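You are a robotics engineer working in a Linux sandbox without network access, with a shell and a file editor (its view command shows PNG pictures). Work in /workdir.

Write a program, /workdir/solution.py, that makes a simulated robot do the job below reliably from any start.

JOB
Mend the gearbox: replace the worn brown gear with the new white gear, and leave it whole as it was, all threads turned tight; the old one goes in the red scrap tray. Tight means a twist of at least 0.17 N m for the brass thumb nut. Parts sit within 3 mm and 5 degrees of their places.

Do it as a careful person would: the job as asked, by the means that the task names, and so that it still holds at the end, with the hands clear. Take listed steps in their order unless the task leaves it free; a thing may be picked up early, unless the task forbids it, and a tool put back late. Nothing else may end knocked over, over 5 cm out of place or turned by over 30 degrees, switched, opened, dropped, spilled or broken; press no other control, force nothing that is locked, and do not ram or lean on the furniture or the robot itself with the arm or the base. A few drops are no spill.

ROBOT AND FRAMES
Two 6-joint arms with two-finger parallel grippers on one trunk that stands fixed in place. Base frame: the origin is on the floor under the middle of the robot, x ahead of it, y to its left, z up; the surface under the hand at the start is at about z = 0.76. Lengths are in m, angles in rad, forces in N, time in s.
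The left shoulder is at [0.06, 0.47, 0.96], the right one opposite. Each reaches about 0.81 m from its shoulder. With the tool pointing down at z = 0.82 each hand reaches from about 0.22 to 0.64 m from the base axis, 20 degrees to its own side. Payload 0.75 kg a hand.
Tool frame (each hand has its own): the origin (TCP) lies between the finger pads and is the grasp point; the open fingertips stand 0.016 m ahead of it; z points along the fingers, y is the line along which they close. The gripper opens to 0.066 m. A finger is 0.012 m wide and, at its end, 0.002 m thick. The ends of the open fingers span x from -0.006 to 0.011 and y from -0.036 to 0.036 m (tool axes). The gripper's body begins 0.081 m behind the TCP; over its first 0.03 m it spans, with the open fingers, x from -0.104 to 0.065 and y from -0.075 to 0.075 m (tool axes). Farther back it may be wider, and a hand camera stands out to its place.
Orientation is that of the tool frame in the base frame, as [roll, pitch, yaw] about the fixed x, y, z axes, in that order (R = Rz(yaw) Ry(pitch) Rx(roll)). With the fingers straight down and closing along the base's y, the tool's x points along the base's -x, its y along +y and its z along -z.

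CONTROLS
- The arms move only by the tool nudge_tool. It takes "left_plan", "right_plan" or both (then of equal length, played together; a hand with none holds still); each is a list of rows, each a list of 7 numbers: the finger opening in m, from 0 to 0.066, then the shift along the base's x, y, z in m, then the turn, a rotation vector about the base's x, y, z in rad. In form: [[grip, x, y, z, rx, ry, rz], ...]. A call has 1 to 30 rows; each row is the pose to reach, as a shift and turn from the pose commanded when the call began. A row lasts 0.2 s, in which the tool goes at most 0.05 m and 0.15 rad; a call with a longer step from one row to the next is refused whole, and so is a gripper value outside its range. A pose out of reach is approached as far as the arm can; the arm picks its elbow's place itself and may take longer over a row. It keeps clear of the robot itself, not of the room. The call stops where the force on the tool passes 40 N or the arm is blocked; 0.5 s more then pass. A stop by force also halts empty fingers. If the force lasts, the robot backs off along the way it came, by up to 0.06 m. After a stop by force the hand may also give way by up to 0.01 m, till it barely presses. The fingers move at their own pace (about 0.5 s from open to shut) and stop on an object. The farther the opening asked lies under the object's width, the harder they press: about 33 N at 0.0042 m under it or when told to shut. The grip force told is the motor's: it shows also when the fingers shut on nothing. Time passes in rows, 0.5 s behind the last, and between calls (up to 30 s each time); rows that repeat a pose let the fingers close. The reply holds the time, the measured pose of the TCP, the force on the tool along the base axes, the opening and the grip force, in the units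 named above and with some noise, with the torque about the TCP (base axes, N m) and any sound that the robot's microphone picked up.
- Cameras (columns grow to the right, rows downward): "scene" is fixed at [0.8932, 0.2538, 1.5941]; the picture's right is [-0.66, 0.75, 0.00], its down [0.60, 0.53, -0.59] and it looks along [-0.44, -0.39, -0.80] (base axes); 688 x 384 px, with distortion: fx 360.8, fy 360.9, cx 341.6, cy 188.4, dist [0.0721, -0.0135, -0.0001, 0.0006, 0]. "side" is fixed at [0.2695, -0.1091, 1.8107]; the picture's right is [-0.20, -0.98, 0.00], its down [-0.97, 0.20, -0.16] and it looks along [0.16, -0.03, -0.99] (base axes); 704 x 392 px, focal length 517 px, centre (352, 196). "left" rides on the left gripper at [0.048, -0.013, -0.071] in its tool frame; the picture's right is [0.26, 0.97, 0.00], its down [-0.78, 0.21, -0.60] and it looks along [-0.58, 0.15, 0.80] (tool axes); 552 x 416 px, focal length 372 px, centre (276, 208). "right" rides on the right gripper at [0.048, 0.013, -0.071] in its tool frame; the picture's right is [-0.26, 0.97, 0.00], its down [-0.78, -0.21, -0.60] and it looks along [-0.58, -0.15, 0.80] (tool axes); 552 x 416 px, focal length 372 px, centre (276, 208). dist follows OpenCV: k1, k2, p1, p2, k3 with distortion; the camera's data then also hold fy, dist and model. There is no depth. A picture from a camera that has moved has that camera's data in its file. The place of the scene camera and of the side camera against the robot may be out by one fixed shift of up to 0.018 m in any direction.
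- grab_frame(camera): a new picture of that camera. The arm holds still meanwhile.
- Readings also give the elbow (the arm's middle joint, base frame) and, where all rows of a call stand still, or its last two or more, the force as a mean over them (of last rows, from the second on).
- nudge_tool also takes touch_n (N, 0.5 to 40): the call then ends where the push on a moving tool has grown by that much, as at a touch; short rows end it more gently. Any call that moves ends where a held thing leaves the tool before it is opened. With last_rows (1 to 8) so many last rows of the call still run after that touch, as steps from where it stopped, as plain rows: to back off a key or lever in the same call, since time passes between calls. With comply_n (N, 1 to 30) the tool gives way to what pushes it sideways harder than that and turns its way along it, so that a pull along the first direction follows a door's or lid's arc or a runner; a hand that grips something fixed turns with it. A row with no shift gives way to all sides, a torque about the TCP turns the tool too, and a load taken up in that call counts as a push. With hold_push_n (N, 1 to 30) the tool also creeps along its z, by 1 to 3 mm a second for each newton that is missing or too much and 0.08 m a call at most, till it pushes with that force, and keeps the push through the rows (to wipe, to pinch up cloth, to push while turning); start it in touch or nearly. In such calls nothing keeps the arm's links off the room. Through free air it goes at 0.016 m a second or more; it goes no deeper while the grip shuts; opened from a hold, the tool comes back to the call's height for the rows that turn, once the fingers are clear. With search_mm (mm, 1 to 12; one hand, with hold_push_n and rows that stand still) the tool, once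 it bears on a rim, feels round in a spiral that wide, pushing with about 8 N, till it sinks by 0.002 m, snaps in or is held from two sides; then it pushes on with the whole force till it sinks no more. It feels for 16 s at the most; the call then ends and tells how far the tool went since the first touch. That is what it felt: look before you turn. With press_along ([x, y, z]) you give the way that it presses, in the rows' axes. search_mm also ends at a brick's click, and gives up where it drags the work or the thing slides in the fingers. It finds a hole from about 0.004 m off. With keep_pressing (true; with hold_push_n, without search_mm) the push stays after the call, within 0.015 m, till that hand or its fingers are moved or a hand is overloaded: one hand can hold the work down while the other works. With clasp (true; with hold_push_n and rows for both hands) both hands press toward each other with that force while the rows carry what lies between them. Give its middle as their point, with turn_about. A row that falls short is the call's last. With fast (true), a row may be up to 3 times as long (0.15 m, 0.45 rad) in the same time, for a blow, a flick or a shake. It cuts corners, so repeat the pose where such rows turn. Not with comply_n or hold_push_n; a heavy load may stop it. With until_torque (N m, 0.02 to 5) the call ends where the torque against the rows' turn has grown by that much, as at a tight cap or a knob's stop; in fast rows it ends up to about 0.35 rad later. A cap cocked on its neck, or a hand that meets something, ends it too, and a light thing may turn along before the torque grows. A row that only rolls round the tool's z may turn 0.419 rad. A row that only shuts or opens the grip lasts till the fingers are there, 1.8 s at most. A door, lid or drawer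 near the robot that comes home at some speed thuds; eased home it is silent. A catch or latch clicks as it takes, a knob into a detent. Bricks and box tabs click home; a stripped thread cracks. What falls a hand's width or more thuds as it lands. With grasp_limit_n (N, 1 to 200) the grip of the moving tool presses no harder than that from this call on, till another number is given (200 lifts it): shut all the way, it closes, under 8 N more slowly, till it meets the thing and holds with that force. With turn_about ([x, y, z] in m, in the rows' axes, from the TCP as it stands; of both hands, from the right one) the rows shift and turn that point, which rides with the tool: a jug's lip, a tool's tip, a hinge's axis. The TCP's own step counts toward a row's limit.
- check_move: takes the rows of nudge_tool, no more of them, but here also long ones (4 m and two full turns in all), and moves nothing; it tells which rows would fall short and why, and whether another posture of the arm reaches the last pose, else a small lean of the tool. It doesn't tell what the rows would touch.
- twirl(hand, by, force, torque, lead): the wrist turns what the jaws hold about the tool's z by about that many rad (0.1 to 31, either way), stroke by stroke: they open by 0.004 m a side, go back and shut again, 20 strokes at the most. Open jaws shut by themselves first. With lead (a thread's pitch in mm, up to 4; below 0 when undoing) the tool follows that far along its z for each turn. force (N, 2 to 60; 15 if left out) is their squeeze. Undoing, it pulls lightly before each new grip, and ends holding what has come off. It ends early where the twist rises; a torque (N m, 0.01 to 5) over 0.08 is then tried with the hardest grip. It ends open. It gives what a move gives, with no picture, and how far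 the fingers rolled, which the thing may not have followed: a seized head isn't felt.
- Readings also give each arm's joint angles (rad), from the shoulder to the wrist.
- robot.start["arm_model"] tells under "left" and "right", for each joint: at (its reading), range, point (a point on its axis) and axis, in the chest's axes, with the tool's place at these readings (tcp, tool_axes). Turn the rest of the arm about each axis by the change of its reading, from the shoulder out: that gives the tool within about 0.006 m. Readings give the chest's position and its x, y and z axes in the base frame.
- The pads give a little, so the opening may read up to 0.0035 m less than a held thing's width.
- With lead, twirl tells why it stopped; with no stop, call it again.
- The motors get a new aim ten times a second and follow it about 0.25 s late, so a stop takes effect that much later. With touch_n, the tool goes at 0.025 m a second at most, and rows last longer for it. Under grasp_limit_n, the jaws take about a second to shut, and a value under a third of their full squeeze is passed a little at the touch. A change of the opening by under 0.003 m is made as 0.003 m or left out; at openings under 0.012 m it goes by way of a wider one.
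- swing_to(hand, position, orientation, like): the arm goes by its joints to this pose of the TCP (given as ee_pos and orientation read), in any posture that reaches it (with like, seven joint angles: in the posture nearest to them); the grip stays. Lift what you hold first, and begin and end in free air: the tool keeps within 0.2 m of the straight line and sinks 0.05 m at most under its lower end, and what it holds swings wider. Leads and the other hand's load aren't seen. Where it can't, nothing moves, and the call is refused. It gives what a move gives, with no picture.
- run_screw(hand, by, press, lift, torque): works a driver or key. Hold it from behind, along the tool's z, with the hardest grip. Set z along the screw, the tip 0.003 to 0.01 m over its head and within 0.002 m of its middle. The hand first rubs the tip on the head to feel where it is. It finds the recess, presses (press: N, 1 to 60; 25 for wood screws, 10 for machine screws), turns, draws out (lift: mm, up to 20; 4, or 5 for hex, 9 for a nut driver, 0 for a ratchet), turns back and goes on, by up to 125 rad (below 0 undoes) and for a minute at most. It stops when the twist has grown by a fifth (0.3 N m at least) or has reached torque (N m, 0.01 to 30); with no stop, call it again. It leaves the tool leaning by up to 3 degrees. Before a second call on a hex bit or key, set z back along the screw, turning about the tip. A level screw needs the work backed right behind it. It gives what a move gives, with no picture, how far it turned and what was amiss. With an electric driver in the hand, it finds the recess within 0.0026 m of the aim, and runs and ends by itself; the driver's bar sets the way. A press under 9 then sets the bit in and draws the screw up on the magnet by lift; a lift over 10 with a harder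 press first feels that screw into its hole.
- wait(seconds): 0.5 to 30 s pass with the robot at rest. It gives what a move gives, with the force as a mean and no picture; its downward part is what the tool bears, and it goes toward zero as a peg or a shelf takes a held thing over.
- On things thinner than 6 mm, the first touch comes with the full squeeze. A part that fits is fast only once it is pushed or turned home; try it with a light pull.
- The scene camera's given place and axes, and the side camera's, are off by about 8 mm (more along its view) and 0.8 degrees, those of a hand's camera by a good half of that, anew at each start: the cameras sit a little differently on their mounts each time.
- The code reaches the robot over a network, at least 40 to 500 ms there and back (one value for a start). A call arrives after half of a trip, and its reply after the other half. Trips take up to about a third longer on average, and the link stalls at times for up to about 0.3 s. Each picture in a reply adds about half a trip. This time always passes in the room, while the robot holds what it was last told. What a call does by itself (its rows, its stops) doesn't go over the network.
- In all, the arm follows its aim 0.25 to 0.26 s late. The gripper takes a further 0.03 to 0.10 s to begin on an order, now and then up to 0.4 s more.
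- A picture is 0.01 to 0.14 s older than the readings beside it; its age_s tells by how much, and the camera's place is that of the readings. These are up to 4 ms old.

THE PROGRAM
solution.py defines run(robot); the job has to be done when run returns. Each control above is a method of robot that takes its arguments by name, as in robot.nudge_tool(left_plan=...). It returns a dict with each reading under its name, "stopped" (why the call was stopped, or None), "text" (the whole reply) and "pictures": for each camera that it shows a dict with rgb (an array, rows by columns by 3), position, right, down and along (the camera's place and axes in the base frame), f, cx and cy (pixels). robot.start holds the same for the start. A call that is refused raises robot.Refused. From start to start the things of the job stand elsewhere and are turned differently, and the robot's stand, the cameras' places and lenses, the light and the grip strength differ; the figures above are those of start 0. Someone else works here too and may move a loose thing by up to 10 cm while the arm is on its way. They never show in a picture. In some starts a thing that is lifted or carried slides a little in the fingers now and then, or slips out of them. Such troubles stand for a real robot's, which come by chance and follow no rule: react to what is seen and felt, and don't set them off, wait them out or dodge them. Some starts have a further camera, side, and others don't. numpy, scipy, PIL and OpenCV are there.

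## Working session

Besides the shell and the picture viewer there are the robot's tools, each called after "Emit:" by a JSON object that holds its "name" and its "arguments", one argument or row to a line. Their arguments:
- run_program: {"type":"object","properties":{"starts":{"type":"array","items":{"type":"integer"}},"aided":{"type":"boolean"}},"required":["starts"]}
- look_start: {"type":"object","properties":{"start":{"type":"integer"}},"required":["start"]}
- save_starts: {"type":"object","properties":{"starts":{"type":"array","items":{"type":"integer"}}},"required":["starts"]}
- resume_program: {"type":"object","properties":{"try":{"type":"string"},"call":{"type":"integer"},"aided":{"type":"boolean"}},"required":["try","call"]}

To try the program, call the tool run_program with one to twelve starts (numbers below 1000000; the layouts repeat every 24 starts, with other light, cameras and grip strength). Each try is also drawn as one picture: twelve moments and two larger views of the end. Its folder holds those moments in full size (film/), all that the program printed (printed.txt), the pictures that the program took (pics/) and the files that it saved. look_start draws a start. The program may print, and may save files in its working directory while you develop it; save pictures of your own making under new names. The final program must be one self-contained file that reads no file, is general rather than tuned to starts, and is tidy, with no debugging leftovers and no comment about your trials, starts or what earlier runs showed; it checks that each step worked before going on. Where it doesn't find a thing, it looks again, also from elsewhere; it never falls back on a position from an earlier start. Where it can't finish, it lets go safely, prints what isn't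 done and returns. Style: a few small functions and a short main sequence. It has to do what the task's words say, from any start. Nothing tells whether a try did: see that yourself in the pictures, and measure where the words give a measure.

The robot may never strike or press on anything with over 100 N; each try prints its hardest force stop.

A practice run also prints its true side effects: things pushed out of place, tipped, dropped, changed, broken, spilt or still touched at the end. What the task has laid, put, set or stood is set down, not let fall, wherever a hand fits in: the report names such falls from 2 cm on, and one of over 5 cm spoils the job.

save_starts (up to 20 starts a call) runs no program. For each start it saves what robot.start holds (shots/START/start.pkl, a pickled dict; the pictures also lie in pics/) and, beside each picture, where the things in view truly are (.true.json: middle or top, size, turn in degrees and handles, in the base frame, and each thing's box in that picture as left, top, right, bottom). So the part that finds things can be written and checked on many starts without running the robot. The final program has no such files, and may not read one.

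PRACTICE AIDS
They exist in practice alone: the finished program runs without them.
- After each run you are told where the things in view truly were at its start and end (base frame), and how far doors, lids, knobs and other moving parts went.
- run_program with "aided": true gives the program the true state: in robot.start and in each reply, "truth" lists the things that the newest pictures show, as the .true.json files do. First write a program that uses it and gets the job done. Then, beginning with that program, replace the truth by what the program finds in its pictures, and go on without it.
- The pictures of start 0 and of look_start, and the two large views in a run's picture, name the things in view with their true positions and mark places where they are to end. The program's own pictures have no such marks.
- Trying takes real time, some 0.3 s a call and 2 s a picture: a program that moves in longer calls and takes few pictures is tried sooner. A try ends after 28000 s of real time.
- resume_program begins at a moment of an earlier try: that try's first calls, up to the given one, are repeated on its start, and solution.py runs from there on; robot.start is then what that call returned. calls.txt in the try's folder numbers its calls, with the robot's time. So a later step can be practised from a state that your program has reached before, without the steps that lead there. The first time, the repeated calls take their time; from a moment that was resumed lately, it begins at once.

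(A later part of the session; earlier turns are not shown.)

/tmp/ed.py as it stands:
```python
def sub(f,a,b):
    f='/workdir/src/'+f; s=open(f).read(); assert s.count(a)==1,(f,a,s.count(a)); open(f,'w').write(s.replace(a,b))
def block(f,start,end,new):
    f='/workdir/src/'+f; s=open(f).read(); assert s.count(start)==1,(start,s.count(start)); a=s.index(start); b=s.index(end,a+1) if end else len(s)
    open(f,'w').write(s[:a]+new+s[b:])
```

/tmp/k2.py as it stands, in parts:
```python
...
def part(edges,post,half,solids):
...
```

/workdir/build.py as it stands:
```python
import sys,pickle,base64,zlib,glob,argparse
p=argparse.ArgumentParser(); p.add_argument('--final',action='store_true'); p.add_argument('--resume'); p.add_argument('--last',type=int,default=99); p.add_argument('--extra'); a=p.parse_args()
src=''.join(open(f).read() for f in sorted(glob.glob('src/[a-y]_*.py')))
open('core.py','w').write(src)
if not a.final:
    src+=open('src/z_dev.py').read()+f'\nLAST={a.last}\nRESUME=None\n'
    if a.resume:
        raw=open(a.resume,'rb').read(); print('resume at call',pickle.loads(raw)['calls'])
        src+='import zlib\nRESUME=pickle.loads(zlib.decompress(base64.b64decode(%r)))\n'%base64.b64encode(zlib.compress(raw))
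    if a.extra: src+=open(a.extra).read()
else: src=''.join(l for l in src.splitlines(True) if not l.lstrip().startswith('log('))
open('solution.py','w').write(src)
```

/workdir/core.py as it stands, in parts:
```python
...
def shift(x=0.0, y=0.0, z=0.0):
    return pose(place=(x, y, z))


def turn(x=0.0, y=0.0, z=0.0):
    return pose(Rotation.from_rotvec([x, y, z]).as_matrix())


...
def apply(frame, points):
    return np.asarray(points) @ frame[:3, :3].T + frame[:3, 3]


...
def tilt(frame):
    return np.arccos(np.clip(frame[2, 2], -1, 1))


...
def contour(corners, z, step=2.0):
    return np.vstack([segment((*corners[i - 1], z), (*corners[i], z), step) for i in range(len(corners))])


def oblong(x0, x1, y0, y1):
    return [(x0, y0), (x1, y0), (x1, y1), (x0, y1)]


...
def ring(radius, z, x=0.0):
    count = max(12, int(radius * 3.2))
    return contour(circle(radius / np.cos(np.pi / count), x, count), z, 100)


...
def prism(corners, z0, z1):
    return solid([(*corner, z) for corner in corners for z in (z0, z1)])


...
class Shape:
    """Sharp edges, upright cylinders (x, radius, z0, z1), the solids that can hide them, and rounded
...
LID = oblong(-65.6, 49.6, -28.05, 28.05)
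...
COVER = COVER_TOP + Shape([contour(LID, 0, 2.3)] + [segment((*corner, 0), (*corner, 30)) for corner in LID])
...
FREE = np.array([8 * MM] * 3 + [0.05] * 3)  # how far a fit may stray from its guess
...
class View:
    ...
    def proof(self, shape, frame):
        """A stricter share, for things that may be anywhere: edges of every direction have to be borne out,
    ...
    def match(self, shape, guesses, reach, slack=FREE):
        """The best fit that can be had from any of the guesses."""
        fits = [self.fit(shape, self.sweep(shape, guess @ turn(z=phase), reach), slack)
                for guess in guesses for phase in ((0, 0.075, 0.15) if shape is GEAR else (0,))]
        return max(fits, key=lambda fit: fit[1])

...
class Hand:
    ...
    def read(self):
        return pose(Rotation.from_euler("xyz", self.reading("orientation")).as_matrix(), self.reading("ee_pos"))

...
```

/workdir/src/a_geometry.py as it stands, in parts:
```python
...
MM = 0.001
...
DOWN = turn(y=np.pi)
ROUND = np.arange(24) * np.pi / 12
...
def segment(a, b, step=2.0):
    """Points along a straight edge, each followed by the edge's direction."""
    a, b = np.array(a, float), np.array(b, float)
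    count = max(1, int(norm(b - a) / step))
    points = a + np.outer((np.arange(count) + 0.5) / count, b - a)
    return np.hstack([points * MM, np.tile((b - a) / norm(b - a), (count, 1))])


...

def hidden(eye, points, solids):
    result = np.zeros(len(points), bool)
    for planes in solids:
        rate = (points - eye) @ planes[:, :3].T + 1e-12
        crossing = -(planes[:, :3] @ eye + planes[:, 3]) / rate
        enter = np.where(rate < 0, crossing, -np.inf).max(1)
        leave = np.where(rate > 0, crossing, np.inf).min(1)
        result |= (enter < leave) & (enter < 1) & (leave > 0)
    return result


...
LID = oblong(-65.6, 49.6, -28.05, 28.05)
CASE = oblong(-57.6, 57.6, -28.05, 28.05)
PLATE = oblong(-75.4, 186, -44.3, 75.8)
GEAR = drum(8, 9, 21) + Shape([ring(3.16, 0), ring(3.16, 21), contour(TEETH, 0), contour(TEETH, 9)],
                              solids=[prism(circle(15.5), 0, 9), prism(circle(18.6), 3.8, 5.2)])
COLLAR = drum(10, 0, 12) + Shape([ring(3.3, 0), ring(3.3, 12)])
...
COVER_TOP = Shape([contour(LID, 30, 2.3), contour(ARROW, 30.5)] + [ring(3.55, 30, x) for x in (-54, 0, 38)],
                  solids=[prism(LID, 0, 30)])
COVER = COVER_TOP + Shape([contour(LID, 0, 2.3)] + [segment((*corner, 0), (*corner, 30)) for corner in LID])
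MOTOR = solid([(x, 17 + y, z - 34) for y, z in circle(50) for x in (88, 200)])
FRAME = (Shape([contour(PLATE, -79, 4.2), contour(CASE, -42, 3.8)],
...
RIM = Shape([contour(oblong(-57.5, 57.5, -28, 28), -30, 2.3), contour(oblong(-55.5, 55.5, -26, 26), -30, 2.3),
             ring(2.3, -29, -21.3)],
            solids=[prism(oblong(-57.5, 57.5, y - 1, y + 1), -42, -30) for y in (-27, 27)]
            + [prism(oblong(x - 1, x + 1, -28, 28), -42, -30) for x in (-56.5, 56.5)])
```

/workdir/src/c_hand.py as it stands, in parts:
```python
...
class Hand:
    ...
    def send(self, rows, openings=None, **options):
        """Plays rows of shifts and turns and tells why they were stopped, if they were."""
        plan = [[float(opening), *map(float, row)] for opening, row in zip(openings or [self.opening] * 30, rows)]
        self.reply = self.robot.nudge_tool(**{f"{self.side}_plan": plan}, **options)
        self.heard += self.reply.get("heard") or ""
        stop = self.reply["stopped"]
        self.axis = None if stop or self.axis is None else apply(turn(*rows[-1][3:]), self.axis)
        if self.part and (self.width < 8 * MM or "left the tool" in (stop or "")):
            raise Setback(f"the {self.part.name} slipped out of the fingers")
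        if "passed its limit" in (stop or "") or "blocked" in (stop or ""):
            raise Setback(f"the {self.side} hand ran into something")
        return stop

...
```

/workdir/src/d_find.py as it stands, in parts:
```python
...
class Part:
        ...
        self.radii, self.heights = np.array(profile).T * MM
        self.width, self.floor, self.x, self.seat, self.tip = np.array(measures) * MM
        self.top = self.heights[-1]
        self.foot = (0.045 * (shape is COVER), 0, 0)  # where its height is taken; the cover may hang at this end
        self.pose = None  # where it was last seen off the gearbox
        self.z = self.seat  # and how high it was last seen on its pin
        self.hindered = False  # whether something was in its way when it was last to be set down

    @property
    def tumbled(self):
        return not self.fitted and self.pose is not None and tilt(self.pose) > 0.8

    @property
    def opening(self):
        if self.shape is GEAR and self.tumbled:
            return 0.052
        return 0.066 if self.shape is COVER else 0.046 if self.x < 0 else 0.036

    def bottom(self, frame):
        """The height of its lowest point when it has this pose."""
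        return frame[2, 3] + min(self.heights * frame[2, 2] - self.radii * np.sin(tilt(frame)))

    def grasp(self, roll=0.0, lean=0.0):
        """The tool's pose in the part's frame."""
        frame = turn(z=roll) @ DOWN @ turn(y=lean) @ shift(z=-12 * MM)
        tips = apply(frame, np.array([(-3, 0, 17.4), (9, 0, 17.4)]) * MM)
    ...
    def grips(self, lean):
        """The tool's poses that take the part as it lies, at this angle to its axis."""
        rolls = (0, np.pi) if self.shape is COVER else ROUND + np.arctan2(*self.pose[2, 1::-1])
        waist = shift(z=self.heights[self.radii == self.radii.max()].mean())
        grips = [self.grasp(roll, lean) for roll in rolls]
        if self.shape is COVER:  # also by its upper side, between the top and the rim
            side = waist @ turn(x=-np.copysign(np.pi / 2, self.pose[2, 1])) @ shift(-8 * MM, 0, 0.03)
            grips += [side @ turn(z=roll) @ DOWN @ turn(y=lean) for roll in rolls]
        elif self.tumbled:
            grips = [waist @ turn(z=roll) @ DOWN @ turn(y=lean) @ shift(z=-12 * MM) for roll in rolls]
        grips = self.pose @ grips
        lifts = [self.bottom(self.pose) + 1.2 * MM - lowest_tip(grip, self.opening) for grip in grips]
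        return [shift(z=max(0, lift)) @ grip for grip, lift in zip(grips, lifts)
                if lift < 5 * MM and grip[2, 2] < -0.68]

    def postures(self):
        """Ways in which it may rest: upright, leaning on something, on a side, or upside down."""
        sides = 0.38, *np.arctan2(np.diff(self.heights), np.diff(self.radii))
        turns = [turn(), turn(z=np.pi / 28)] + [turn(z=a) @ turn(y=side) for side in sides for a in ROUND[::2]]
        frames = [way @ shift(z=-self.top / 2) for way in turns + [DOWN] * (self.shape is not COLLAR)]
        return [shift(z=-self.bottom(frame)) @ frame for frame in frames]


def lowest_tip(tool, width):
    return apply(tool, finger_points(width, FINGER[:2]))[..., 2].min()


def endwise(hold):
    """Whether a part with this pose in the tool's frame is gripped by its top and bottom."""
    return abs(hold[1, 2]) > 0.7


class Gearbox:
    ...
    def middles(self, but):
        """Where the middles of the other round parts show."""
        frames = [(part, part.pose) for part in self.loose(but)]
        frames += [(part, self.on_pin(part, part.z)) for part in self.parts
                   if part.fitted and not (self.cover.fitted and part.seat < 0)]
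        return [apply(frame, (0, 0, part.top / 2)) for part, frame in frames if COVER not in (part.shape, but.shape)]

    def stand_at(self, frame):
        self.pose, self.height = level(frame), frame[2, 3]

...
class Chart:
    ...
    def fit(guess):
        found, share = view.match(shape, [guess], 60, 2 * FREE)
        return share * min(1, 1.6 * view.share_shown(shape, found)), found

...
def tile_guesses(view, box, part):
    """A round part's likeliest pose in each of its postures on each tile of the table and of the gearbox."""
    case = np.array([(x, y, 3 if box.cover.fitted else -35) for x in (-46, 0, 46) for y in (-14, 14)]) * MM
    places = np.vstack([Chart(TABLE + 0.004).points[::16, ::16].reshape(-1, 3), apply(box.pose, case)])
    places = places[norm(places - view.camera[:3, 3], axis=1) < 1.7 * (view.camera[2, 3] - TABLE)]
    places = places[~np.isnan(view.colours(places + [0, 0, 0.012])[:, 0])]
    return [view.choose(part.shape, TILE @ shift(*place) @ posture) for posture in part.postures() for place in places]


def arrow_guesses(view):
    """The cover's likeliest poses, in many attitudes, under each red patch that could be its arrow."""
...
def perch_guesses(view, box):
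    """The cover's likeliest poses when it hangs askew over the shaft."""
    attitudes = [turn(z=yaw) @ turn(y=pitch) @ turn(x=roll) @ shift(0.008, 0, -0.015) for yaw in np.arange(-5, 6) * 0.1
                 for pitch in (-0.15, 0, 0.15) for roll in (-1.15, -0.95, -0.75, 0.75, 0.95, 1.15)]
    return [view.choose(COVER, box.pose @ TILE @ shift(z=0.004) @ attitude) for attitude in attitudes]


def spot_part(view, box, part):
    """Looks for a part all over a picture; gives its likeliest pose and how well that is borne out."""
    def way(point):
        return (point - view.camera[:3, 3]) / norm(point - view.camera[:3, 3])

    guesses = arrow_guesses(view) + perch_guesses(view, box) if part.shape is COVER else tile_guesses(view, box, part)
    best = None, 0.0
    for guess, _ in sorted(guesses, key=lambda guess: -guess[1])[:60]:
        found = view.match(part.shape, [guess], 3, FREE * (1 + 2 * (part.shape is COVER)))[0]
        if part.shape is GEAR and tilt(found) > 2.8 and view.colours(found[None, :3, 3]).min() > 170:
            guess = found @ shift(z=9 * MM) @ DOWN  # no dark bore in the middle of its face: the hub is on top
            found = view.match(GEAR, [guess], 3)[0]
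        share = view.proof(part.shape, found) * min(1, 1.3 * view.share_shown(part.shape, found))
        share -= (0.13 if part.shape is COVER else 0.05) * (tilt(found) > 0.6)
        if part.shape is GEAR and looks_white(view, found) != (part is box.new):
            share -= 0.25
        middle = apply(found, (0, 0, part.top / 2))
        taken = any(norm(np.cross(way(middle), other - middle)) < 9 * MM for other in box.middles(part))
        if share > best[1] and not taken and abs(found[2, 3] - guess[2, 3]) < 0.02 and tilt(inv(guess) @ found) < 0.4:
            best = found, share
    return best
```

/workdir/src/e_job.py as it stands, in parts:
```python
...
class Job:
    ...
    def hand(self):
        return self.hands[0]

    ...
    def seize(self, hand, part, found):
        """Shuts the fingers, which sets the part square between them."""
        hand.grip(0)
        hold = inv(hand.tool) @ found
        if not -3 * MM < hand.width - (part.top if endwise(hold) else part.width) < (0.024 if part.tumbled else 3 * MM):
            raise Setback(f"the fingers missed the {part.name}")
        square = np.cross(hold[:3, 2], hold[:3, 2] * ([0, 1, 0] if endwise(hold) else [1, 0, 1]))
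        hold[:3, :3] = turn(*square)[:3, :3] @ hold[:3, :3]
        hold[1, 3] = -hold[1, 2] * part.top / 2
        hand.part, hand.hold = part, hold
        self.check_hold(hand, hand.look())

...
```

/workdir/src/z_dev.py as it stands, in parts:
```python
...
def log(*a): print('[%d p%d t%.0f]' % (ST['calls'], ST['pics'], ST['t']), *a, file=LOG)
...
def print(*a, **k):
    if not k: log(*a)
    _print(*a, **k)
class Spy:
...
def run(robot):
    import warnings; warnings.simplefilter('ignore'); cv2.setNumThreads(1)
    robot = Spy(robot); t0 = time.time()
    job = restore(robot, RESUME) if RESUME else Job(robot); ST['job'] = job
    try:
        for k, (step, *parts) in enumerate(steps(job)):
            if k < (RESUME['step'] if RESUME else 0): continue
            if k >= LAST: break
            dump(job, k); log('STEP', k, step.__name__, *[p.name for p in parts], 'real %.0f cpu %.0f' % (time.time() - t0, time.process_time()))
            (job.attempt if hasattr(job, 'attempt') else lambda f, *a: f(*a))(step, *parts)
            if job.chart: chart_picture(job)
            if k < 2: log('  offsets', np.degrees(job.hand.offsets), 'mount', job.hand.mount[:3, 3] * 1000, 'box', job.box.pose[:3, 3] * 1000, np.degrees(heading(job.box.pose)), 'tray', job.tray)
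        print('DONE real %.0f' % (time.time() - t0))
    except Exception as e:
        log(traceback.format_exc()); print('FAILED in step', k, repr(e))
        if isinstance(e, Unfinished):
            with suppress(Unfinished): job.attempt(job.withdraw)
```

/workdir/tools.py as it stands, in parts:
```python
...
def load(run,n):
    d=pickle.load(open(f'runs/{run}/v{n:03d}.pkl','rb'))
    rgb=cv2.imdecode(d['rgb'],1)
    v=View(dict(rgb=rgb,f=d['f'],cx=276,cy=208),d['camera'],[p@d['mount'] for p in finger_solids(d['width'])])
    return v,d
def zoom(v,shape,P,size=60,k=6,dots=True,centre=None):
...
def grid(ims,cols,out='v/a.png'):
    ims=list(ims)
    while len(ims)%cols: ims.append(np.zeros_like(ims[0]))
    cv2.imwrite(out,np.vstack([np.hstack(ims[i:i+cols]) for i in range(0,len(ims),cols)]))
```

View /workdir/v/a.png

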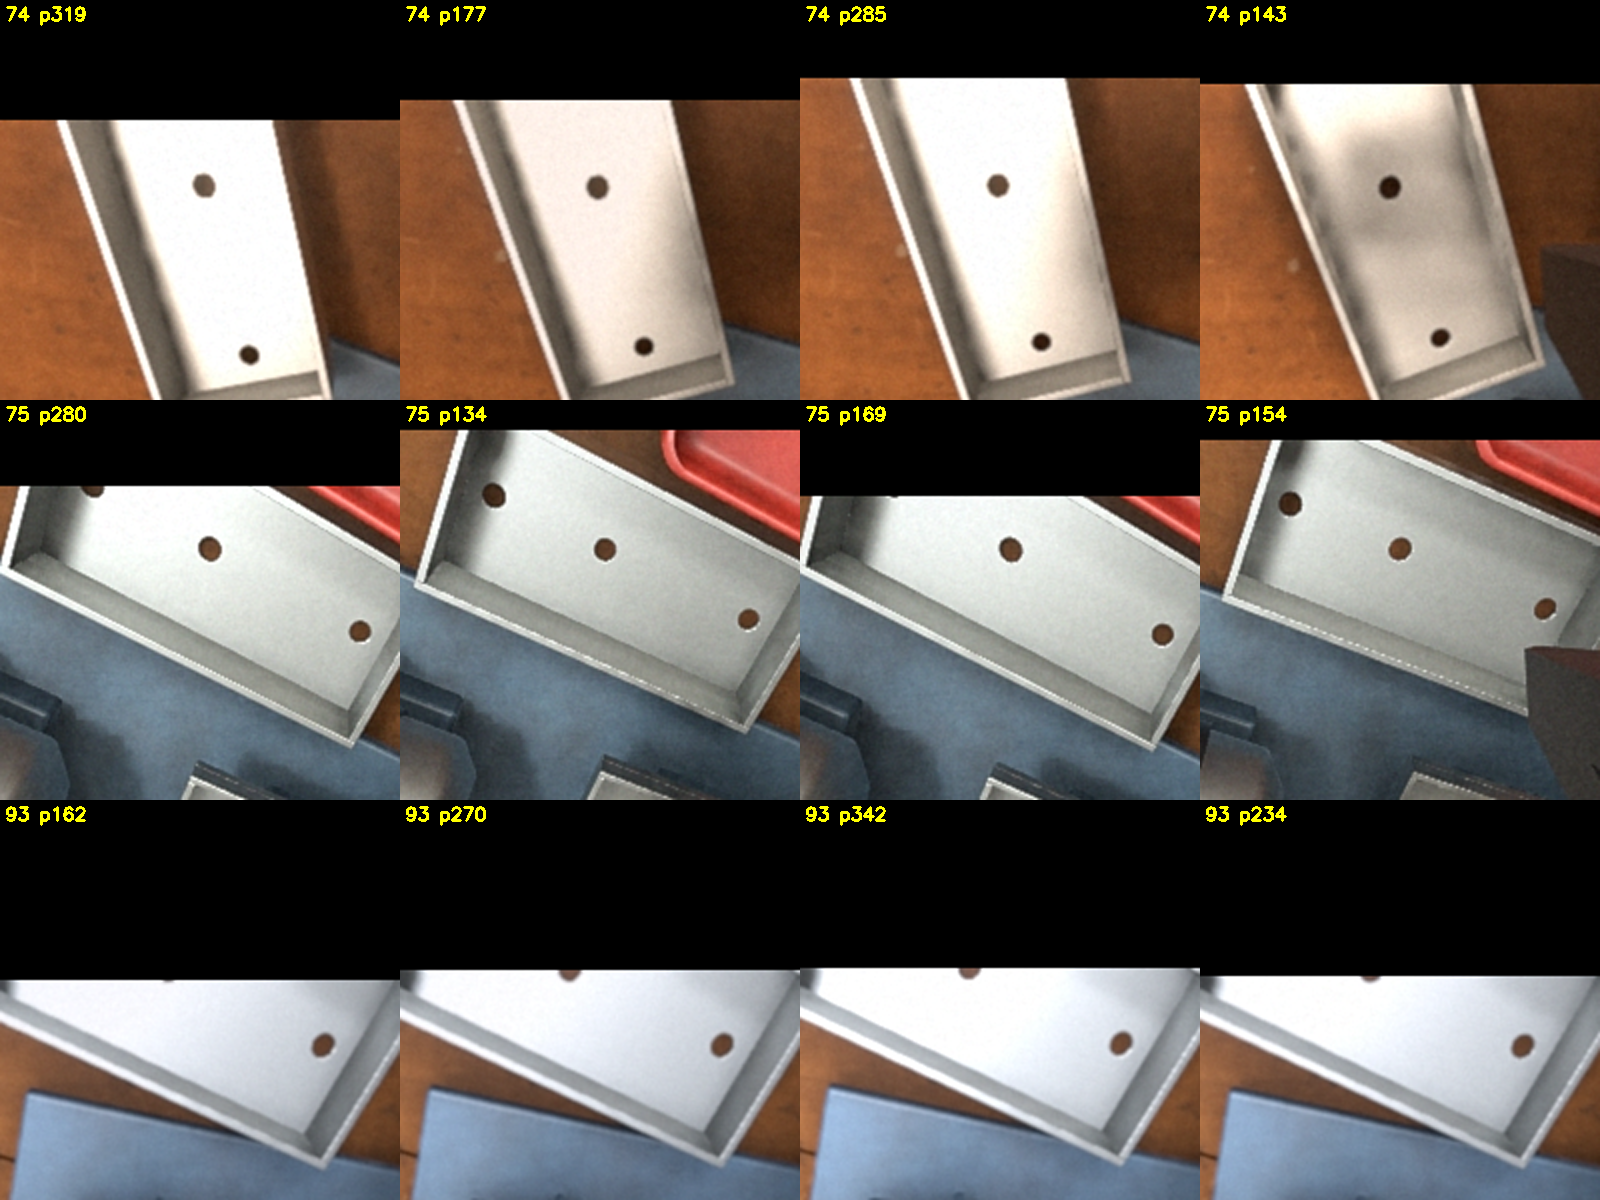

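```bash
cd /workdir; cat > /tmp/u1.py <<'EOF'
import sys; sys.path.insert(0,'/workdir')
from tools import *
def tub(w,fl):
    INN=oblong(-65.6+w,49.6-w,-28.05+w,28.05-w)
    walls=[prism([LID[k-1],LID[k],INN[k],INN[k-1]],0,30) for k in range(4)]+[prism(LID,fl,30)]
    return Shape(COVER.edges+[contour(INN,0,2.3),contour(INN,fl,2.3)]+[ring(3.55,fl,x) for x in (-54,0,38)],solids=walls)
cases=[('036_start74',(0.372,-0.352,0.781),-159,[122,123,140,194]),('036_start75',(0.409,-0.136,0.775),-85,[122,134,137,154]),('036_start93',(0.399,-0.205,0.775),-96,[166,181,184,219])]
ims=[];good=[]
for run,c,yaw,ks in cases:
    for k in ks:
        v,d=load(run,k)
        G=[shift(*c)@turn(z=np.radians(yaw+a))@turn(x=np.pi)@shift(0.008,0,-0.015) for a in (0,180)]
        P,s=v.match(tub(2,28),G,30,3*FREE); print(run,k,s,v.proof(tub(2,28),P),apply(P,(-.008,0,.015))*1000,np.degrees(tilt(P)))
        ims.append(zoom(v,tub(2,28),P,100,2,centre=(-.008,0,.015))); good.append((v,P))
grid(ims,4)
for w in (1.5,1.75,2,2.25,2.5):
    print(w,[ '%.3f'%np.mean([v.fit(tub(w,fl),P,FREE,(3,2,2))[1] for v,P in good]) for fl in (25,26,27,27.5,28,28.5,29)])
EOF
python /tmp/u1.py
```

```text
036_start74 122 0.6695573258041746 0.5915341061682837 [ 377.85 -352.21  778.14] 173.84104441659613
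036_start74 123 0.7670682730923695 0.6696158357237567 [ 377.55 -351.34  777.74] 173.70538476363356
036_start74 140 0.668120766846516 0.624702729946402 [ 378.61 -352.65  776.94] 173.47213641592853
036_start74 194 0.6675405868710295 0.5674790402872227 [ 377.7  -352.4   777.72] 173.78282745767814
036_start75 122 0.8157894736842105 0.7555021707339231 [ 397.6  -132.97  770.9 ] 179.5213789213529
036_start75 134 0.7995594713656388 0.7420270798006044 [ 397.45 -133.13  771.38] 179.75815702301398
036_start75 137 0.8030592734225621 0.7393912425743957 [ 398.46 -132.7   769.75] 179.3452128624656
036_start75 154 0.8181818181818182 0.7252317956178673 [ 397.11 -133.15  771.9 ] 179.75328417601094
036_start93 166 0.7069445778503507 0.6784057506777191 [ 396.05 -207.23  770.61] 179.09973768225564
036_start93 181 0.6583143507972665 0.5521169075741851 [ 397.99 -207.18  768.08] 178.5948631532089
036_start93 184 0.6666666666666666 0.6160580618876342 [ 395.36 -207.52  771.46] 179.6998709462371
036_start93 219 0.6346639717028802 0.44559703605820933 [ 395.78 -206.89  770.84] 179.32939620841896
1.5 ['0.526', '0.546', '0.576', '0.584', '0.591', '0.587', '0.585']
1.75 ['0.610', '0.629', '0.647', '0.643', '0.639', '0.626', '0.617']
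2 ['0.685', '0.730', '0.740', '0.732', '0.714', '0.692', '0.678']
2.25 ['0.764', '0.792', '0.794', '0.789', '0.776', '0.755', '0.731']
2.5 ['0.801', '0.820', '0.820', '0.815', '0.806', '0.787', '0.767']
```

View /workdir/v/a.png

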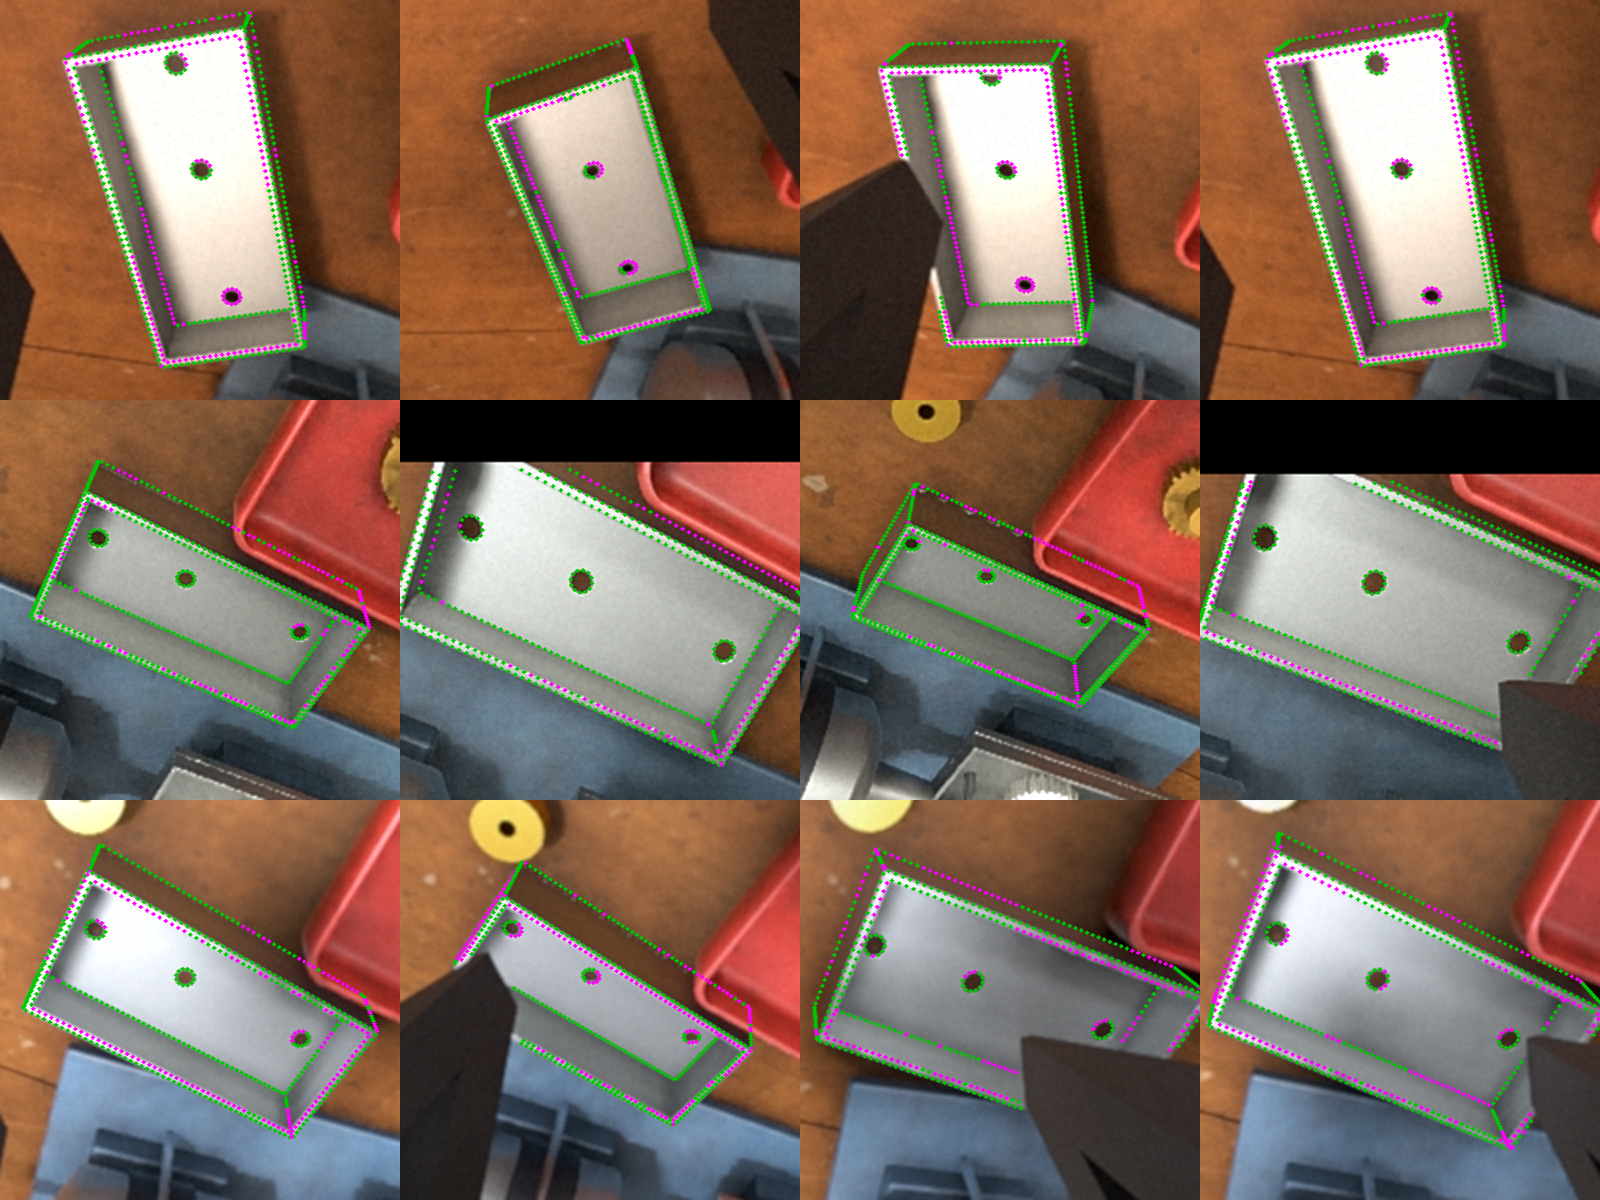

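```bash
cd /workdir; cat > /tmp/e2.py <<'EOF'
import sys; sys.path.insert(0,'/tmp')
from ed import *
sub('a_geometry.py','''def hidden(eye, points, solids):''','''def walls(x0, x1, half, thick, z0, z1):
    """The four walls of an oblong box."""
    sides = [(x, x + thick, -half, half) for x in (x0, x1 - thick)]
    sides += [(x0, x1, y, y + thick) for y in (-half, half - thick)]
    return [prism(oblong(*side), z0, z1) for side in sides]


def hidden(eye, points, solids):''')
sub('a_geometry.py','''CASE = oblong(''','''HOLLOW = oblong(-63.1, 47.1, -25.55, 25.55)
CASE = oblong(''')
sub('a_geometry.py','''COVER = COVER_TOP + Shape([contour(LID, 0, 2.3)] + [segment((*corner, 0), (*corner, 30)) for corner in LID])
''','''COVER = Shape(COVER_TOP.edges + [contour(LID, 0, 2.3), contour(HOLLOW, 0, 2.3), contour(HOLLOW, 27, 2.3)]
              + [segment((*corner, 0), (*corner, 30)) for corner in LID] + [ring(3.3, 27, x) for x in (-54, 0, 38)],
              solids=[prism(LID, 27, 30)] + walls(-65.6, 49.6, 28.05, 2.5, 0, 30))
END_WALLS = np.array([(-64.5, 0, 0), (48.5, 0, 0)]) * MM
''')
sub('a_geometry.py','''             ring(2.3, -29, -21.3)],
            solids=[prism(oblong(-57.5, 57.5, y - 1, y + 1), -42, -30) for y in (-27, 27)]
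            + [prism(oblong(x - 1, x + 1, -28, 28), -42, -30) for x in (-56.5, 56.5)])
''','''             ring(2.3, -29, -21.3)], solids=walls(-57.5, 57.5, 28, 2, -42, -30))
''')
sub('d_find.py','''    @property
    def opening(self):
        if self.shape is GEAR and self.tumbled:
            return 0.052
        return 0.066 if self.shape is COVER else 0.046 if self.x < 0 else 0.036
''','''    @property
    def upturned(self):
        return self.shape is COVER and self.tumbled and tilt(self.pose) > 2.4

    @property
    def opening(self):
        if self.shape is GEAR and self.tumbled:
            return 0.052
        return 0.066 if self.shape is COVER and not self.upturned else 0.046 if self.x < 0 else 0.036
''')
sub('d_find.py','''        if self.shape is COVER:  # also by its upper side, between the top and the rim
''','''        if self.upturned:  # by an end wall, about which it can be rolled onto its side
            grips = [shift(end[0], 0, -3 * MM) @ turn(z=roll + np.pi / 2) @ DOWN @ turn(y=lean) @ shift(-3 * MM, 0, 3 * MM)
                     for end in END_WALLS for roll in rolls]
        elif self.shape is COVER:  # also by its upper side, between the top and the rim
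''')
block('d_find.py','''    def postures(self):''','''def lowest_tip''','''    def bite(self, hold):
        """Its point that lies midway between the jaws when it has this pose in them, and its width there."""
        if self.shape is COVER and abs(hold[1, 0]) > 0.7:
            return END_WALLS[abs(apply(hold, END_WALLS)[:, 1]).argmin()], 2 * MM
        return (0, 0, self.top / 2), self.top if endwise(hold) else self.width

    def postures(self):
        """Ways in which it may rest: upright, leaning on something, on a side, or upside down. For the cover,
        only those that may hide its arrow."""
        if self.shape is COVER:
            turns = [turn(z=a * np.pi / 30) @ turn(x=k * np.pi / 2) @ shift(8 * MM) for a in range(30) for k in (1, 2, 3)]
        else:
            sides = 0.38, *np.arctan2(np.diff(self.heights), np.diff(self.radii))
            turns = [turn(), turn(z=np.pi / 28)] + [turn(z=a) @ turn(y=side) for side in sides for a in ROUND[::2]]
            turns += [DOWN] * (self.shape is not COLLAR)
        frames = [way @ shift(z=-self.top / 2) for way in turns]
        return [shift(z=-self.bottom(frame)) @ frame for frame in frames]


''')
sub('c_hand.py','''        if self.part and (self.width < 8 * MM or "left the tool" in (stop or "")):''','''        if self.part and (self.width < 8 * MM < self.part.bite(self.hold)[1] or "left the tool" in (stop or "")):''')
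sub('e_job.py','''        if not -3 * MM < hand.width - (part.top if endwise(hold) else part.width) < (0.024 if part.tumbled else 3 * MM):''','''        middle, width = part.bite(hold)
        if not -3 * MM < hand.width - width < (0.024 if part.tumbled else 3 * MM):''')
sub('e_job.py','''        hold[1, 3] = -hold[1, 2] * part.top / 2
''','''        hold[1, 3] -= apply(hold, middle)[1]
''')
sub('d_find.py','''    """A round part's likeliest pose in each''','''    """A part's likeliest pose in each''')
sub('d_find.py','''    guesses = arrow_guesses(view) + perch_guesses(view, box) if part.shape is COVER else tile_guesses(view, box, part)
    best = None, 0.0
    for guess, _ in sorted(guesses, key=lambda guess: -guess[1])[:60]:
''','''    def likeliest(guesses):
        return [guess for guess, _ in sorted(guesses, key=lambda guess: -guess[1])[:60]]

    guesses, best = likeliest(tile_guesses(view, box, part)), (None, 0.0)
    if part.shape is COVER:
        guesses = guesses[:20] + likeliest(arrow_guesses(view) + perch_guesses(view, box))
    for guess in guesses:
''')
EOF
python /tmp/e2.py; python build.py; cat > /tmp/u2.py <<'EOF'
import sys,time; sys.path.insert(0,'/workdir')
from tools import *
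cv2.setNumThreads(1)
cases=[('036_start74',(0.372,-0.352,0.781),[119,122,123,140,120]),('036_start75',(0.409,-0.136,0.775),[117,121,122,123,137,118]),('036_start93',(0.399,-0.205,0.775),[165,166,167,181,219,168])]
for run,c,ks in cases:
    for k in ks:
        v,d=load(run,k); box=Gearbox(); box.stand_at(d['box'])
        for p,f in zip(box.parts,d['fitted']): p.fitted=f
        t=time.time(); P,s=spot_part(v,box,box.cover)
        print(run,k,'%.2f'%s,None if P is None else ((apply(P,(-.008,0,.015))-c)*1000,round(np.degrees(tilt(P)))),'%.1fs'%(time.time()-t),flush=True)
EOF
python /tmp/u2.py
```

```text
036_start74 119 0.32 (array([ 5.54, -0.28, -1.45]), 175) 9.5s
036_start74 122 0.33 (array([ 13.34,  -0.31, -14.88]), 170) 10.2s
036_start74 123 0.39 (array([ 3.87,  0.38, -1.43]), 174) 10.9s
036_start74 140 0.59 (array([ 6.25, -0.68, -3.41]), 174) 9.5s
036_start74 120 0.02 (array([104.56,  28.72,  22.71]), 88) 8.7s
036_start75 117 0.49 (array([-13.88,   2.51,   2.76]), 179) 9.9s
036_start75 121 0.71 (array([-11.68,   2.57,  -2.98]), 179) 11.2s
036_start75 122 0.70 (array([-11.58,   2.91,  -3.93]), 179) 10.0s
036_start75 123 0.24 (array([115.15, -15.13,  30.43]), 97) 9.0s
036_start75 137 0.70 (array([-11.37,   2.83,  -4.37]), 180) 8.4s
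036_start75 118 0.29 (array([102.02,  57.5 ,   9.05]), 93) 9.4s
036_start93 165 0.52 (array([-2.76, -2.35, -4.06]), 179) 11.9s
036_start93 166 0.69 (array([-2.88, -2.34, -4.67]), 179) 10.5s
036_start93 167 0.63 (array([-3.35, -2.31, -4.42]), 180) 8.7s
036_start93 181 0.60 (array([-2.45, -2.8 , -4.99]), 179) 8.5s
036_start93 219 0.50 (array([-3.34, -2.26, -3.88]), 180) 9.0s
036_start93 168 0.04 (array([286.18, -50.62,   9.24]), 172) 8.2s
```

```bash
cd /workdir; cat > /tmp/u3.py <<'EOF'
import sys,time,glob,re; sys.path.insert(0,'/workdir')
from tools import *
from multiprocessing import Pool
cv2.setNumThreads(1)
def work(a):
    run,k,old=a
    v,d=load(run,k); box=Gearbox(); box.stand_at(d['box'])
    for p,f in zip(box.parts,d['fitted']): p.fitted=f
    t=[x for x in d['truth'] or [] if 'cover' in x['name']]
    P,s=spot_part(v,box,box.cover)
    if P is None: return '%s %d none'%(run,k)
    m=apply(P,(-.008,0,.015))
    return '%s %d old[%s] new %.2f tilt %3.0f G%s '%(run,k,old,s,np.degrees(tilt(P)),np.round(apply(inv(box.pose),m)*1000))+('true tilt %s err %.0f'%(t[0].get('tilt'),norm(m-t[0]['centre'])*1000) if t else 'not in view')
jobs=[]
for r in sorted(glob.glob('runs/03[56]_*')):
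    L=re.findall(r'p(\d+) t\d+\] +spot cover (\S+) at .* tilt (\S+)',open(r+'/log.txt').read())
    L=L if len(L)<8 else L[:4]+L[4::max(1,len(L)//7)]
    jobs+=[(r[5:],int(k),s+' '+t) for k,s,t in L]
print(len(jobs),flush=True)
with Pool(2) as p:
    for l in p.imap(work,jobs): print(l,flush=True)
EOF
OMP_NUM_THREADS=1 OPENBLAS_NUM_THREADS=1 timeout 570 python /tmp/u3.py
```

```text
76
035_start56 109 old[0.51 62.8] new 0.48 tilt  55 G[-3.  5.  4.] true tilt 55 err 4
035_start56 110 old[0.60 54.9] new 0.60 tilt  55 G[-2.  6.  2.] true tilt 55 err 6
035_start56 117 old[0.70 0.7] new 0.70 tilt   1 G[ 380. -118.  -71.] true tilt 0 err 5
035_start56 118 old[0.68 0.6] new 0.68 tilt   1 G[ 380. -118.  -71.] true tilt 0 err 5
035_start57 77 old[0.71 54.9] new 0.71 tilt  55 G[-1.  8.  2.] true tilt 54 err 3
035_start57 78 old[0.73 54.6] new 0.73 tilt  55 G[-1.  8.  3.] true tilt 54 err 3
035_start57 91 old[0.54 1.7] new 0.54 tilt   2 G[415. -78. -72.] true tilt 0 err 3
035_start57 92 old[0.89 1.3] new 0.89 tilt   1 G[416. -78. -70.] true tilt 0 err 2
035_start59 108 old[0.83 0.3] new 0.83 tilt   0 G[455.  -5. -71.] true tilt 0 err 4
035_start59 109 old[0.57 3.7] new 0.57 tilt   4 G[456.  -4. -72.] true tilt 0 err 4
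035_start61 80 old[0.69 56.3] new 0.69 tilt  56 G[-3.  8.  2.] true tilt 56 err 4
035_start61 81 old[0.65 56.2] new 0.65 tilt  56 G[-3.  8.  2.] true tilt 56 err 5
035_start61 88 old[0.90 0.8] new 0.90 tilt   1 G[ 400. -108.  -72.] true tilt 0 err 5
035_start61 89 old[0.90 0.4] new 0.90 tilt   0 G[ 401. -109.  -72.] true tilt 0 err 5
035_start62 103 old[0.65 52.4] new 0.65 tilt  52 G[-3.  7.  3.] true tilt 52 err 13
035_start62 104 old[0.64 52.5] new 0.64 tilt  52 G[-3.  7.  3.] true tilt 52 err 13
035_start62 112 old[0.77 0.4] new 0.77 tilt   0 G[ 314. -142.  -71.] true tilt 0 err 10
035_start62 113 old[0.80 0.4] new 0.80 tilt   0 G[ 314. -142.  -71.] true tilt 0 err 10
035_start65 117 old[0.72 51.2] new 0.72 tilt  51 G[-3.  7.  2.] true tilt 51 err 11
035_start65 118 old[0.69 51.2] new 0.69 tilt  51 G[-4.  8.  2.] true tilt 51 err 12
035_start65 124 old[0.93 0.7] new 0.93 tilt   1 G[416. -39. -71.] true tilt 0 err 14
035_start65 125 old[0.89 0.1] new 0.89 tilt   0 G[416. -39. -71.] true tilt 0 err 15
035_start67 73 old[0.65 55.7] new 0.53 tilt  56 G[0. 6. 4.] true tilt 56 err 13
035_start67 74 old[0.61 55.7] new 0.54 tilt  54 G[1. 7. 4.] true tilt 56 err 14
035_start67 80 old[0.73 1.6] new 0.73 tilt   2 G[-450. -110.  -68.] true tilt 0 err 9
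035_start67 81 old[0.83 0.4] new 0.83 tilt   0 G[-450. -110.  -68.] true tilt 0 err 9
035_start70 73 old[0.62 57.5] new 0.54 tilt  58 G[5. 5. 3.] true tilt 55 err 12
035_start70 74 old[0.62 55.0] new 0.62 tilt  55 G[5. 5. 4.] true tilt 55 err 12
035_start70 80 old[0.64 1.7] new 0.64 tilt   2 G[-543.  -42.  -71.] true tilt 0 err 9
035_start70 81 old[0.56 2.0] new 0.56 tilt   2 G[-544.  -42.  -72.] true tilt 0 err 10
036_start73 120 old[0.81 0.7] new 0.81 tilt   1 G[-334.   -1.  -63.] true tilt 0 err 8
036_start73 121 old[0.79 0.4] new 0.79 tilt   0 G[-334.   -2.  -63.] true tilt 0 err 7
036_start74 107 old[0.39 18.2] new 0.39 tilt  18 G[391. -52. -80.] true tilt 0 err 17
036_start74 110 old[0.49 5.8] new 0.49 tilt   6 G[394. -57. -73.] true tilt 0 err 8
036_start74 111 old[0.63 0.1] new 0.63 tilt   0 G[392. -57. -71.] true tilt 0 err 8
036_start74 122 old[0.02 63.2] new 0.33 tilt 170 G[222. -64. -77.] true tilt 174 err 20
036_start74 123 old[0.19 7.7] new 0.39 tilt 174 G[224. -73. -64.] true tilt 174 err 4
036_start74 157 old[0.11 2.8] new 0.13 tilt  90 G[105.  45. -49.] true tilt 174 err 172
036_start74 179 old[0.04 23.6] new 0.04 tilt  24 G[-616. -254.   70.] true tilt 174 err 869
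036_start74 208 old[0.18 54.1] new 0.40 tilt 173 G[ -7.   1. -55.] true tilt 174 err 245
036_start74 240 old[0.01 16.2] new 0.01 tilt  18 G[-110. -210.   23.] true tilt 174 err 371
036_start74 271 old[0.03 21.9] new 0.22 tilt  89 G[-247.  142.  -41.] true tilt 174 err 520
036_start74 302 old[0.01 66.4] new 0.33 tilt 170 G[222. -63. -78.] true tilt 174 err 20
036_start75 117 old[0.27 63.9] new 0.49 tilt 179 G[ 71. -80. -66.] true tilt 180 err 14
036_start75 118 old[0.09 68.3] new 0.29 tilt  93 G[ 29.  41. -59.] true tilt 180 err 117
036_start75 119 old[0.50 62.6] new 0.50 tilt  63 G[  1. -15.  16.] true tilt 180 err 123
036_start75 120 old[0.37 55.0] new 0.40 tilt  85 G[  0.   3. -49.] true tilt 180 err 104
036_start75 121 old[0.25 40.7] new 0.71 tilt 179 G[ 71. -78. -71.] true tilt 180 err 12
036_start75 159 old[0.14 43.8] new 0.71 tilt 179 G[ 71. -78. -72.] true tilt 180 err 13
036_start75 195 old[0.34 34.2] new 0.71 tilt 179 G[ 72. -78. -71.] true tilt 180 err 12
036_start75 231 old[0.37 56.9] new 0.39 tilt 178 G[  1.   3. -59.] true tilt 180 err 102
036_start75 269 old[0.29 44.1] new 0.69 tilt 179 G[ 71. -78. -71.] true tilt 180 err 12
036_start75 307 old[0.23 43.3] new 0.69 tilt 179 G[ 71. -78. -71.] true tilt 180 err 12
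036_start75 344 old[0.30 43.5] new 0.39 tilt 178 G[ 70. -80. -66.] true tilt 180 err 15
036_start77 121 old[0.72 4.1] new 0.72 tilt   4 G[425. -47. -73.] true tilt 0 err 6
036_start77 122 old[0.80 0.3] new 0.80 tilt   0 G[423. -47. -71.] true tilt 0 err 4
036_start79 74 old[0.40 55.9] new 0.40 tilt  56 G[1. 5. 3.] true tilt 52 err 25
036_start79 75 old[0.32 21.1] new 0.32 tilt  88 G[-50. 187. -45.] true tilt 52 err 211
036_start79 76 old[0.35 52.7] new 0.37 tilt  94 G[-41. 188. -68.] true tilt 52 err 215
036_start79 77 old[0.56 55.1] new 0.56 tilt  47 G[3. 4. 7.] true tilt 52 err 23
036_start79 78 old[0.58 52.1] new 0.58 tilt  52 G[2. 6. 3.] true tilt 52 err 25
036_start79 87 old[0.63 5.7] new 0.63 tilt   6 G[-495. -206.  -76.] true tilt 0 err 20
036_start79 88 old[0.67 1.1] new 0.67 tilt   1 G[-493. -205.  -73.] true tilt 0 err 17
036_start79 136 old[0.77 2.0] new 0.77 tilt   2 G[-480. -179.  -73.] true tilt 0 err 18
036_start79 137 old[0.71 1.3] new 0.71 tilt   1 G[-480. -179.  -73.] true tilt 0 err 18
036_start93 162 old[0.13 16.1] new 0.19 tilt  87 G[198. -48. -48.] true tilt 180 err 72
036_start93 163 old[0.03 32.7] new 0.07 tilt  86 G[208. 196. -63.] true tilt 180 err 288
036_start93 164 old[0.25 57.3] new 0.27 tilt 173 G[ -7.   3. -60.] true tilt 180 err 169
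036_start93 165 old[0.38 46.6] new 0.52 tilt 179 G[140. -86. -71.] true tilt 180 err 5
036_start93 166 old[0.06 63.9] new 0.69 tilt 179 G[140. -87. -72.] true tilt 180 err 6
036_start93 202 old[0.01 43.3] new 0.66 tilt 179 G[141. -87. -72.] true tilt 180 err 6
036_start93 238 old[0.02 50.2] new 0.70 tilt 179 G[141. -87. -71.] true tilt 180 err 6
036_start93 274 old[0.09 63.2] new 0.65 tilt 179 G[141. -87. -71.] true tilt 180 err 6
036_start93 309 old[0.38 46.6] new 0.54 tilt 179 G[140. -87. -72.] true tilt 180 err 6
036_start93 344 old[0.28 54.9] new 0.28 tilt  55 G[ 5. -5. -2.] true tilt 180 err 168
036_start93 381 old[0.38 46.1] new 0.55 tilt 179 G[141. -87. -71.] true tilt 180 err 6
```

```bash
cd /workdir; cat > /tmp/e3.py <<'EOF'
import sys; sys.path.insert(0,'/tmp')
from ed import *
sub('d_find.py','''        share -= (0.13 if part.shape is COVER else 0.05) * (tilt(found) > 0.6)
''','''        share -= (0.13 if part.shape is COVER and tilt(found) < 2.6 else 0.05) * (tilt(found) > 0.6)
''')
sub('d_find.py','''        if share > best[1] and not taken''','''        if part.shape is COVER:  # the open case looks much like it
            taken = (abs(apply(inv(box.pose), middle) / MM - [0, 0, -60]) < [70, 40, 30]).all()
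        if share > best[1] and not taken''')
sub('d_find.py','''for part, frame in frames if COVER not in (part.shape, but.shape)]''','''for part, frame in frames if part.shape is not COVER]''')
EOF
python /tmp/e3.py; cat > build.py <<'EOF'
import sys,pickle,base64,zlib,glob,argparse
p=argparse.ArgumentParser(); p.add_argument('--final',action='store_true'); p.add_argument('--resume',nargs='*'); p.add_argument('--last',type=int,default=99); p.add_argument('--extra'); a=p.parse_args()
src=''.join(open(f).read() for f in sorted(glob.glob('src/[a-y]_*.py')))
open('core.py','w').write(src)
if not a.final:
    src+=open('src/z_dev.py').read()+f'\nLAST={a.last}\nRESUME=None\nRESUMES={{}}\nimport zlib\n'
    for r in a.resume or ():
        f,t=(r+':0').split(':')[:2]
        raw=open(f,'rb').read(); print('resume at call',pickle.loads(raw)['calls'])
        src+='RESUMES[%s]=%r\n'%(t,base64.b64encode(zlib.compress(raw)))
    if a.extra: src+=open(a.extra).read()
else: src=''.join(l for l in src.splitlines(True) if not l.lstrip().startswith('log('))
open('solution.py','w').write(src)
EOF
python - <<'EOF'
import sys; sys.path.insert(0,'/tmp')
from ed import *
sub('z_dev.py','''    robot = Spy(robot); t0 = time.time()
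''','''    robot = Spy(robot); t0 = time.time()
    global RESUME
    if RESUMES: RESUME = pickle.loads(zlib.decompress(base64.b64decode(RESUMES[min(RESUMES, key=lambda t: abs(t - robot.start['time']))])))
''')
EOF
sed -n 365,366p runs/036_start74/calls.txt; sed -n 370,371p runs/036_start75/calls.txt; sed -n 488,489p runs/036_start93/calls.txt; python build.py --last 11 --resume runs/036_start74/state10.pkl:707 runs/036_start75/state10.pkl:694 runs/036_start93/state10.pkl:1032; ls -la solution.py
```

```text
365 707.4 s nudge_tool
366 708.2 s nudge_tool
370 693.8 s nudge_tool
371 694.6 s nudge_tool
488 1032.0 s nudge_tool
489 1032.8 s nudge_tool
resume at call 329
resume at call 358
resume at call 475
-rw-r--r-- 1 agent agent 997242 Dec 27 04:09 solution.py
```

Emit:
{"name": "resume_program", "arguments": {
  "try": "036_start75",
  "call": 370,
  "aided": true
}}

```text
start 75: the program ran to its end; ended at 1098 s after 129 calls; force stops 0; side effects: none; picture: runs/038_start75/film.png
truly, at the start (base frame, m): motor on its service plate middle [0.499, -0.122, 0.818], turned -85.0 degrees; new white gear middle [0.412, 0.195, 0.779], turned 16.0 degrees; gearbox cover middle [0.479, -0.059, 0.831], turned -85.0 degrees; brass thumb nut middle [0.474, -0.013, 0.855], turned -85.0 degrees; brass thumb nut middle [0.483, -0.105, 0.855], turned -85.0 degrees; pull knob middle [0.479, -0.067, 0.877], turned -85.0 degrees; red scrap tray top [0.32, -0.096, 0.764], turned -86.0 degrees; red scrap tray middle [0.32, -0.096, 0.774], turned -86.0 degrees; service board middle [0.449, 0.286, 0.768], turned -90.0 degrees; leaflet middle [0.727, 0.242, 0.893], turned -101.0 degrees
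truly, at the end (base frame, m): motor on its service plate middle [0.499, -0.122, 0.818], turned -85.0 degrees; new white gear middle [0.479, -0.067, 0.818], turned 24.0 degrees; gearbox cover middle [0.478, -0.059, 0.831], turned -85.0 degrees; brass thumb nut middle [0.345, -0.212, 0.769], turned 121.0 degrees; brass thumb nut middle [0.387, -0.332, 0.769], turned 156.0 degrees; pull knob middle [0.462, -0.376, 0.773], turned -167.0 degrees; worn brown gear middle [0.321, -0.097, 0.774], turned -131.0 degrees; red scrap tray top [0.318, -0.095, 0.764], turned -86.0 degrees; red scrap tray middle [0.318, -0.095, 0.774], turned -86.0 degrees; red motor lead middle [0.755, -0.197, 0.832]; upper loop-side guard clip middle [0.783, -0.074, 1.06], turned to 80.0 degrees (shut 0.0, open 80.0); taped splice middle [0.714, -0.307, 0.765], turned -90.0 degrees; fan head middle [0.82, -0.204, 0.861], turned to 0.1 degrees (shut 0.0, open 35.0); test block lid middle [0.573, 0.55, 0.79], turned to -0.0 degrees (shut 0.0, open 100.0); service board middle [0.449, 0.286, 0.768], turned -90.0 degrees; quick-connect test block middle [0.58, 0.55, 0.781], turned -90.0 degrees
truly, parts that move: test block lid turns from 0 (shut) to 100 (open) degrees: -0 at the start, -0 to -0 on the way, -0 at the end; upper loop-side guard clip turns from 0 (shut) to 80 (open) degrees: 80 at the start, 80 to 80 on the way, 80 at the end; fan head turns from 0 (shut) to 35 (open) degrees: 0.1 at the start, 0.1 to 0.1 on the way, 0.1 at the end
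Setback: the cover is not where it was
DONE real 561
```

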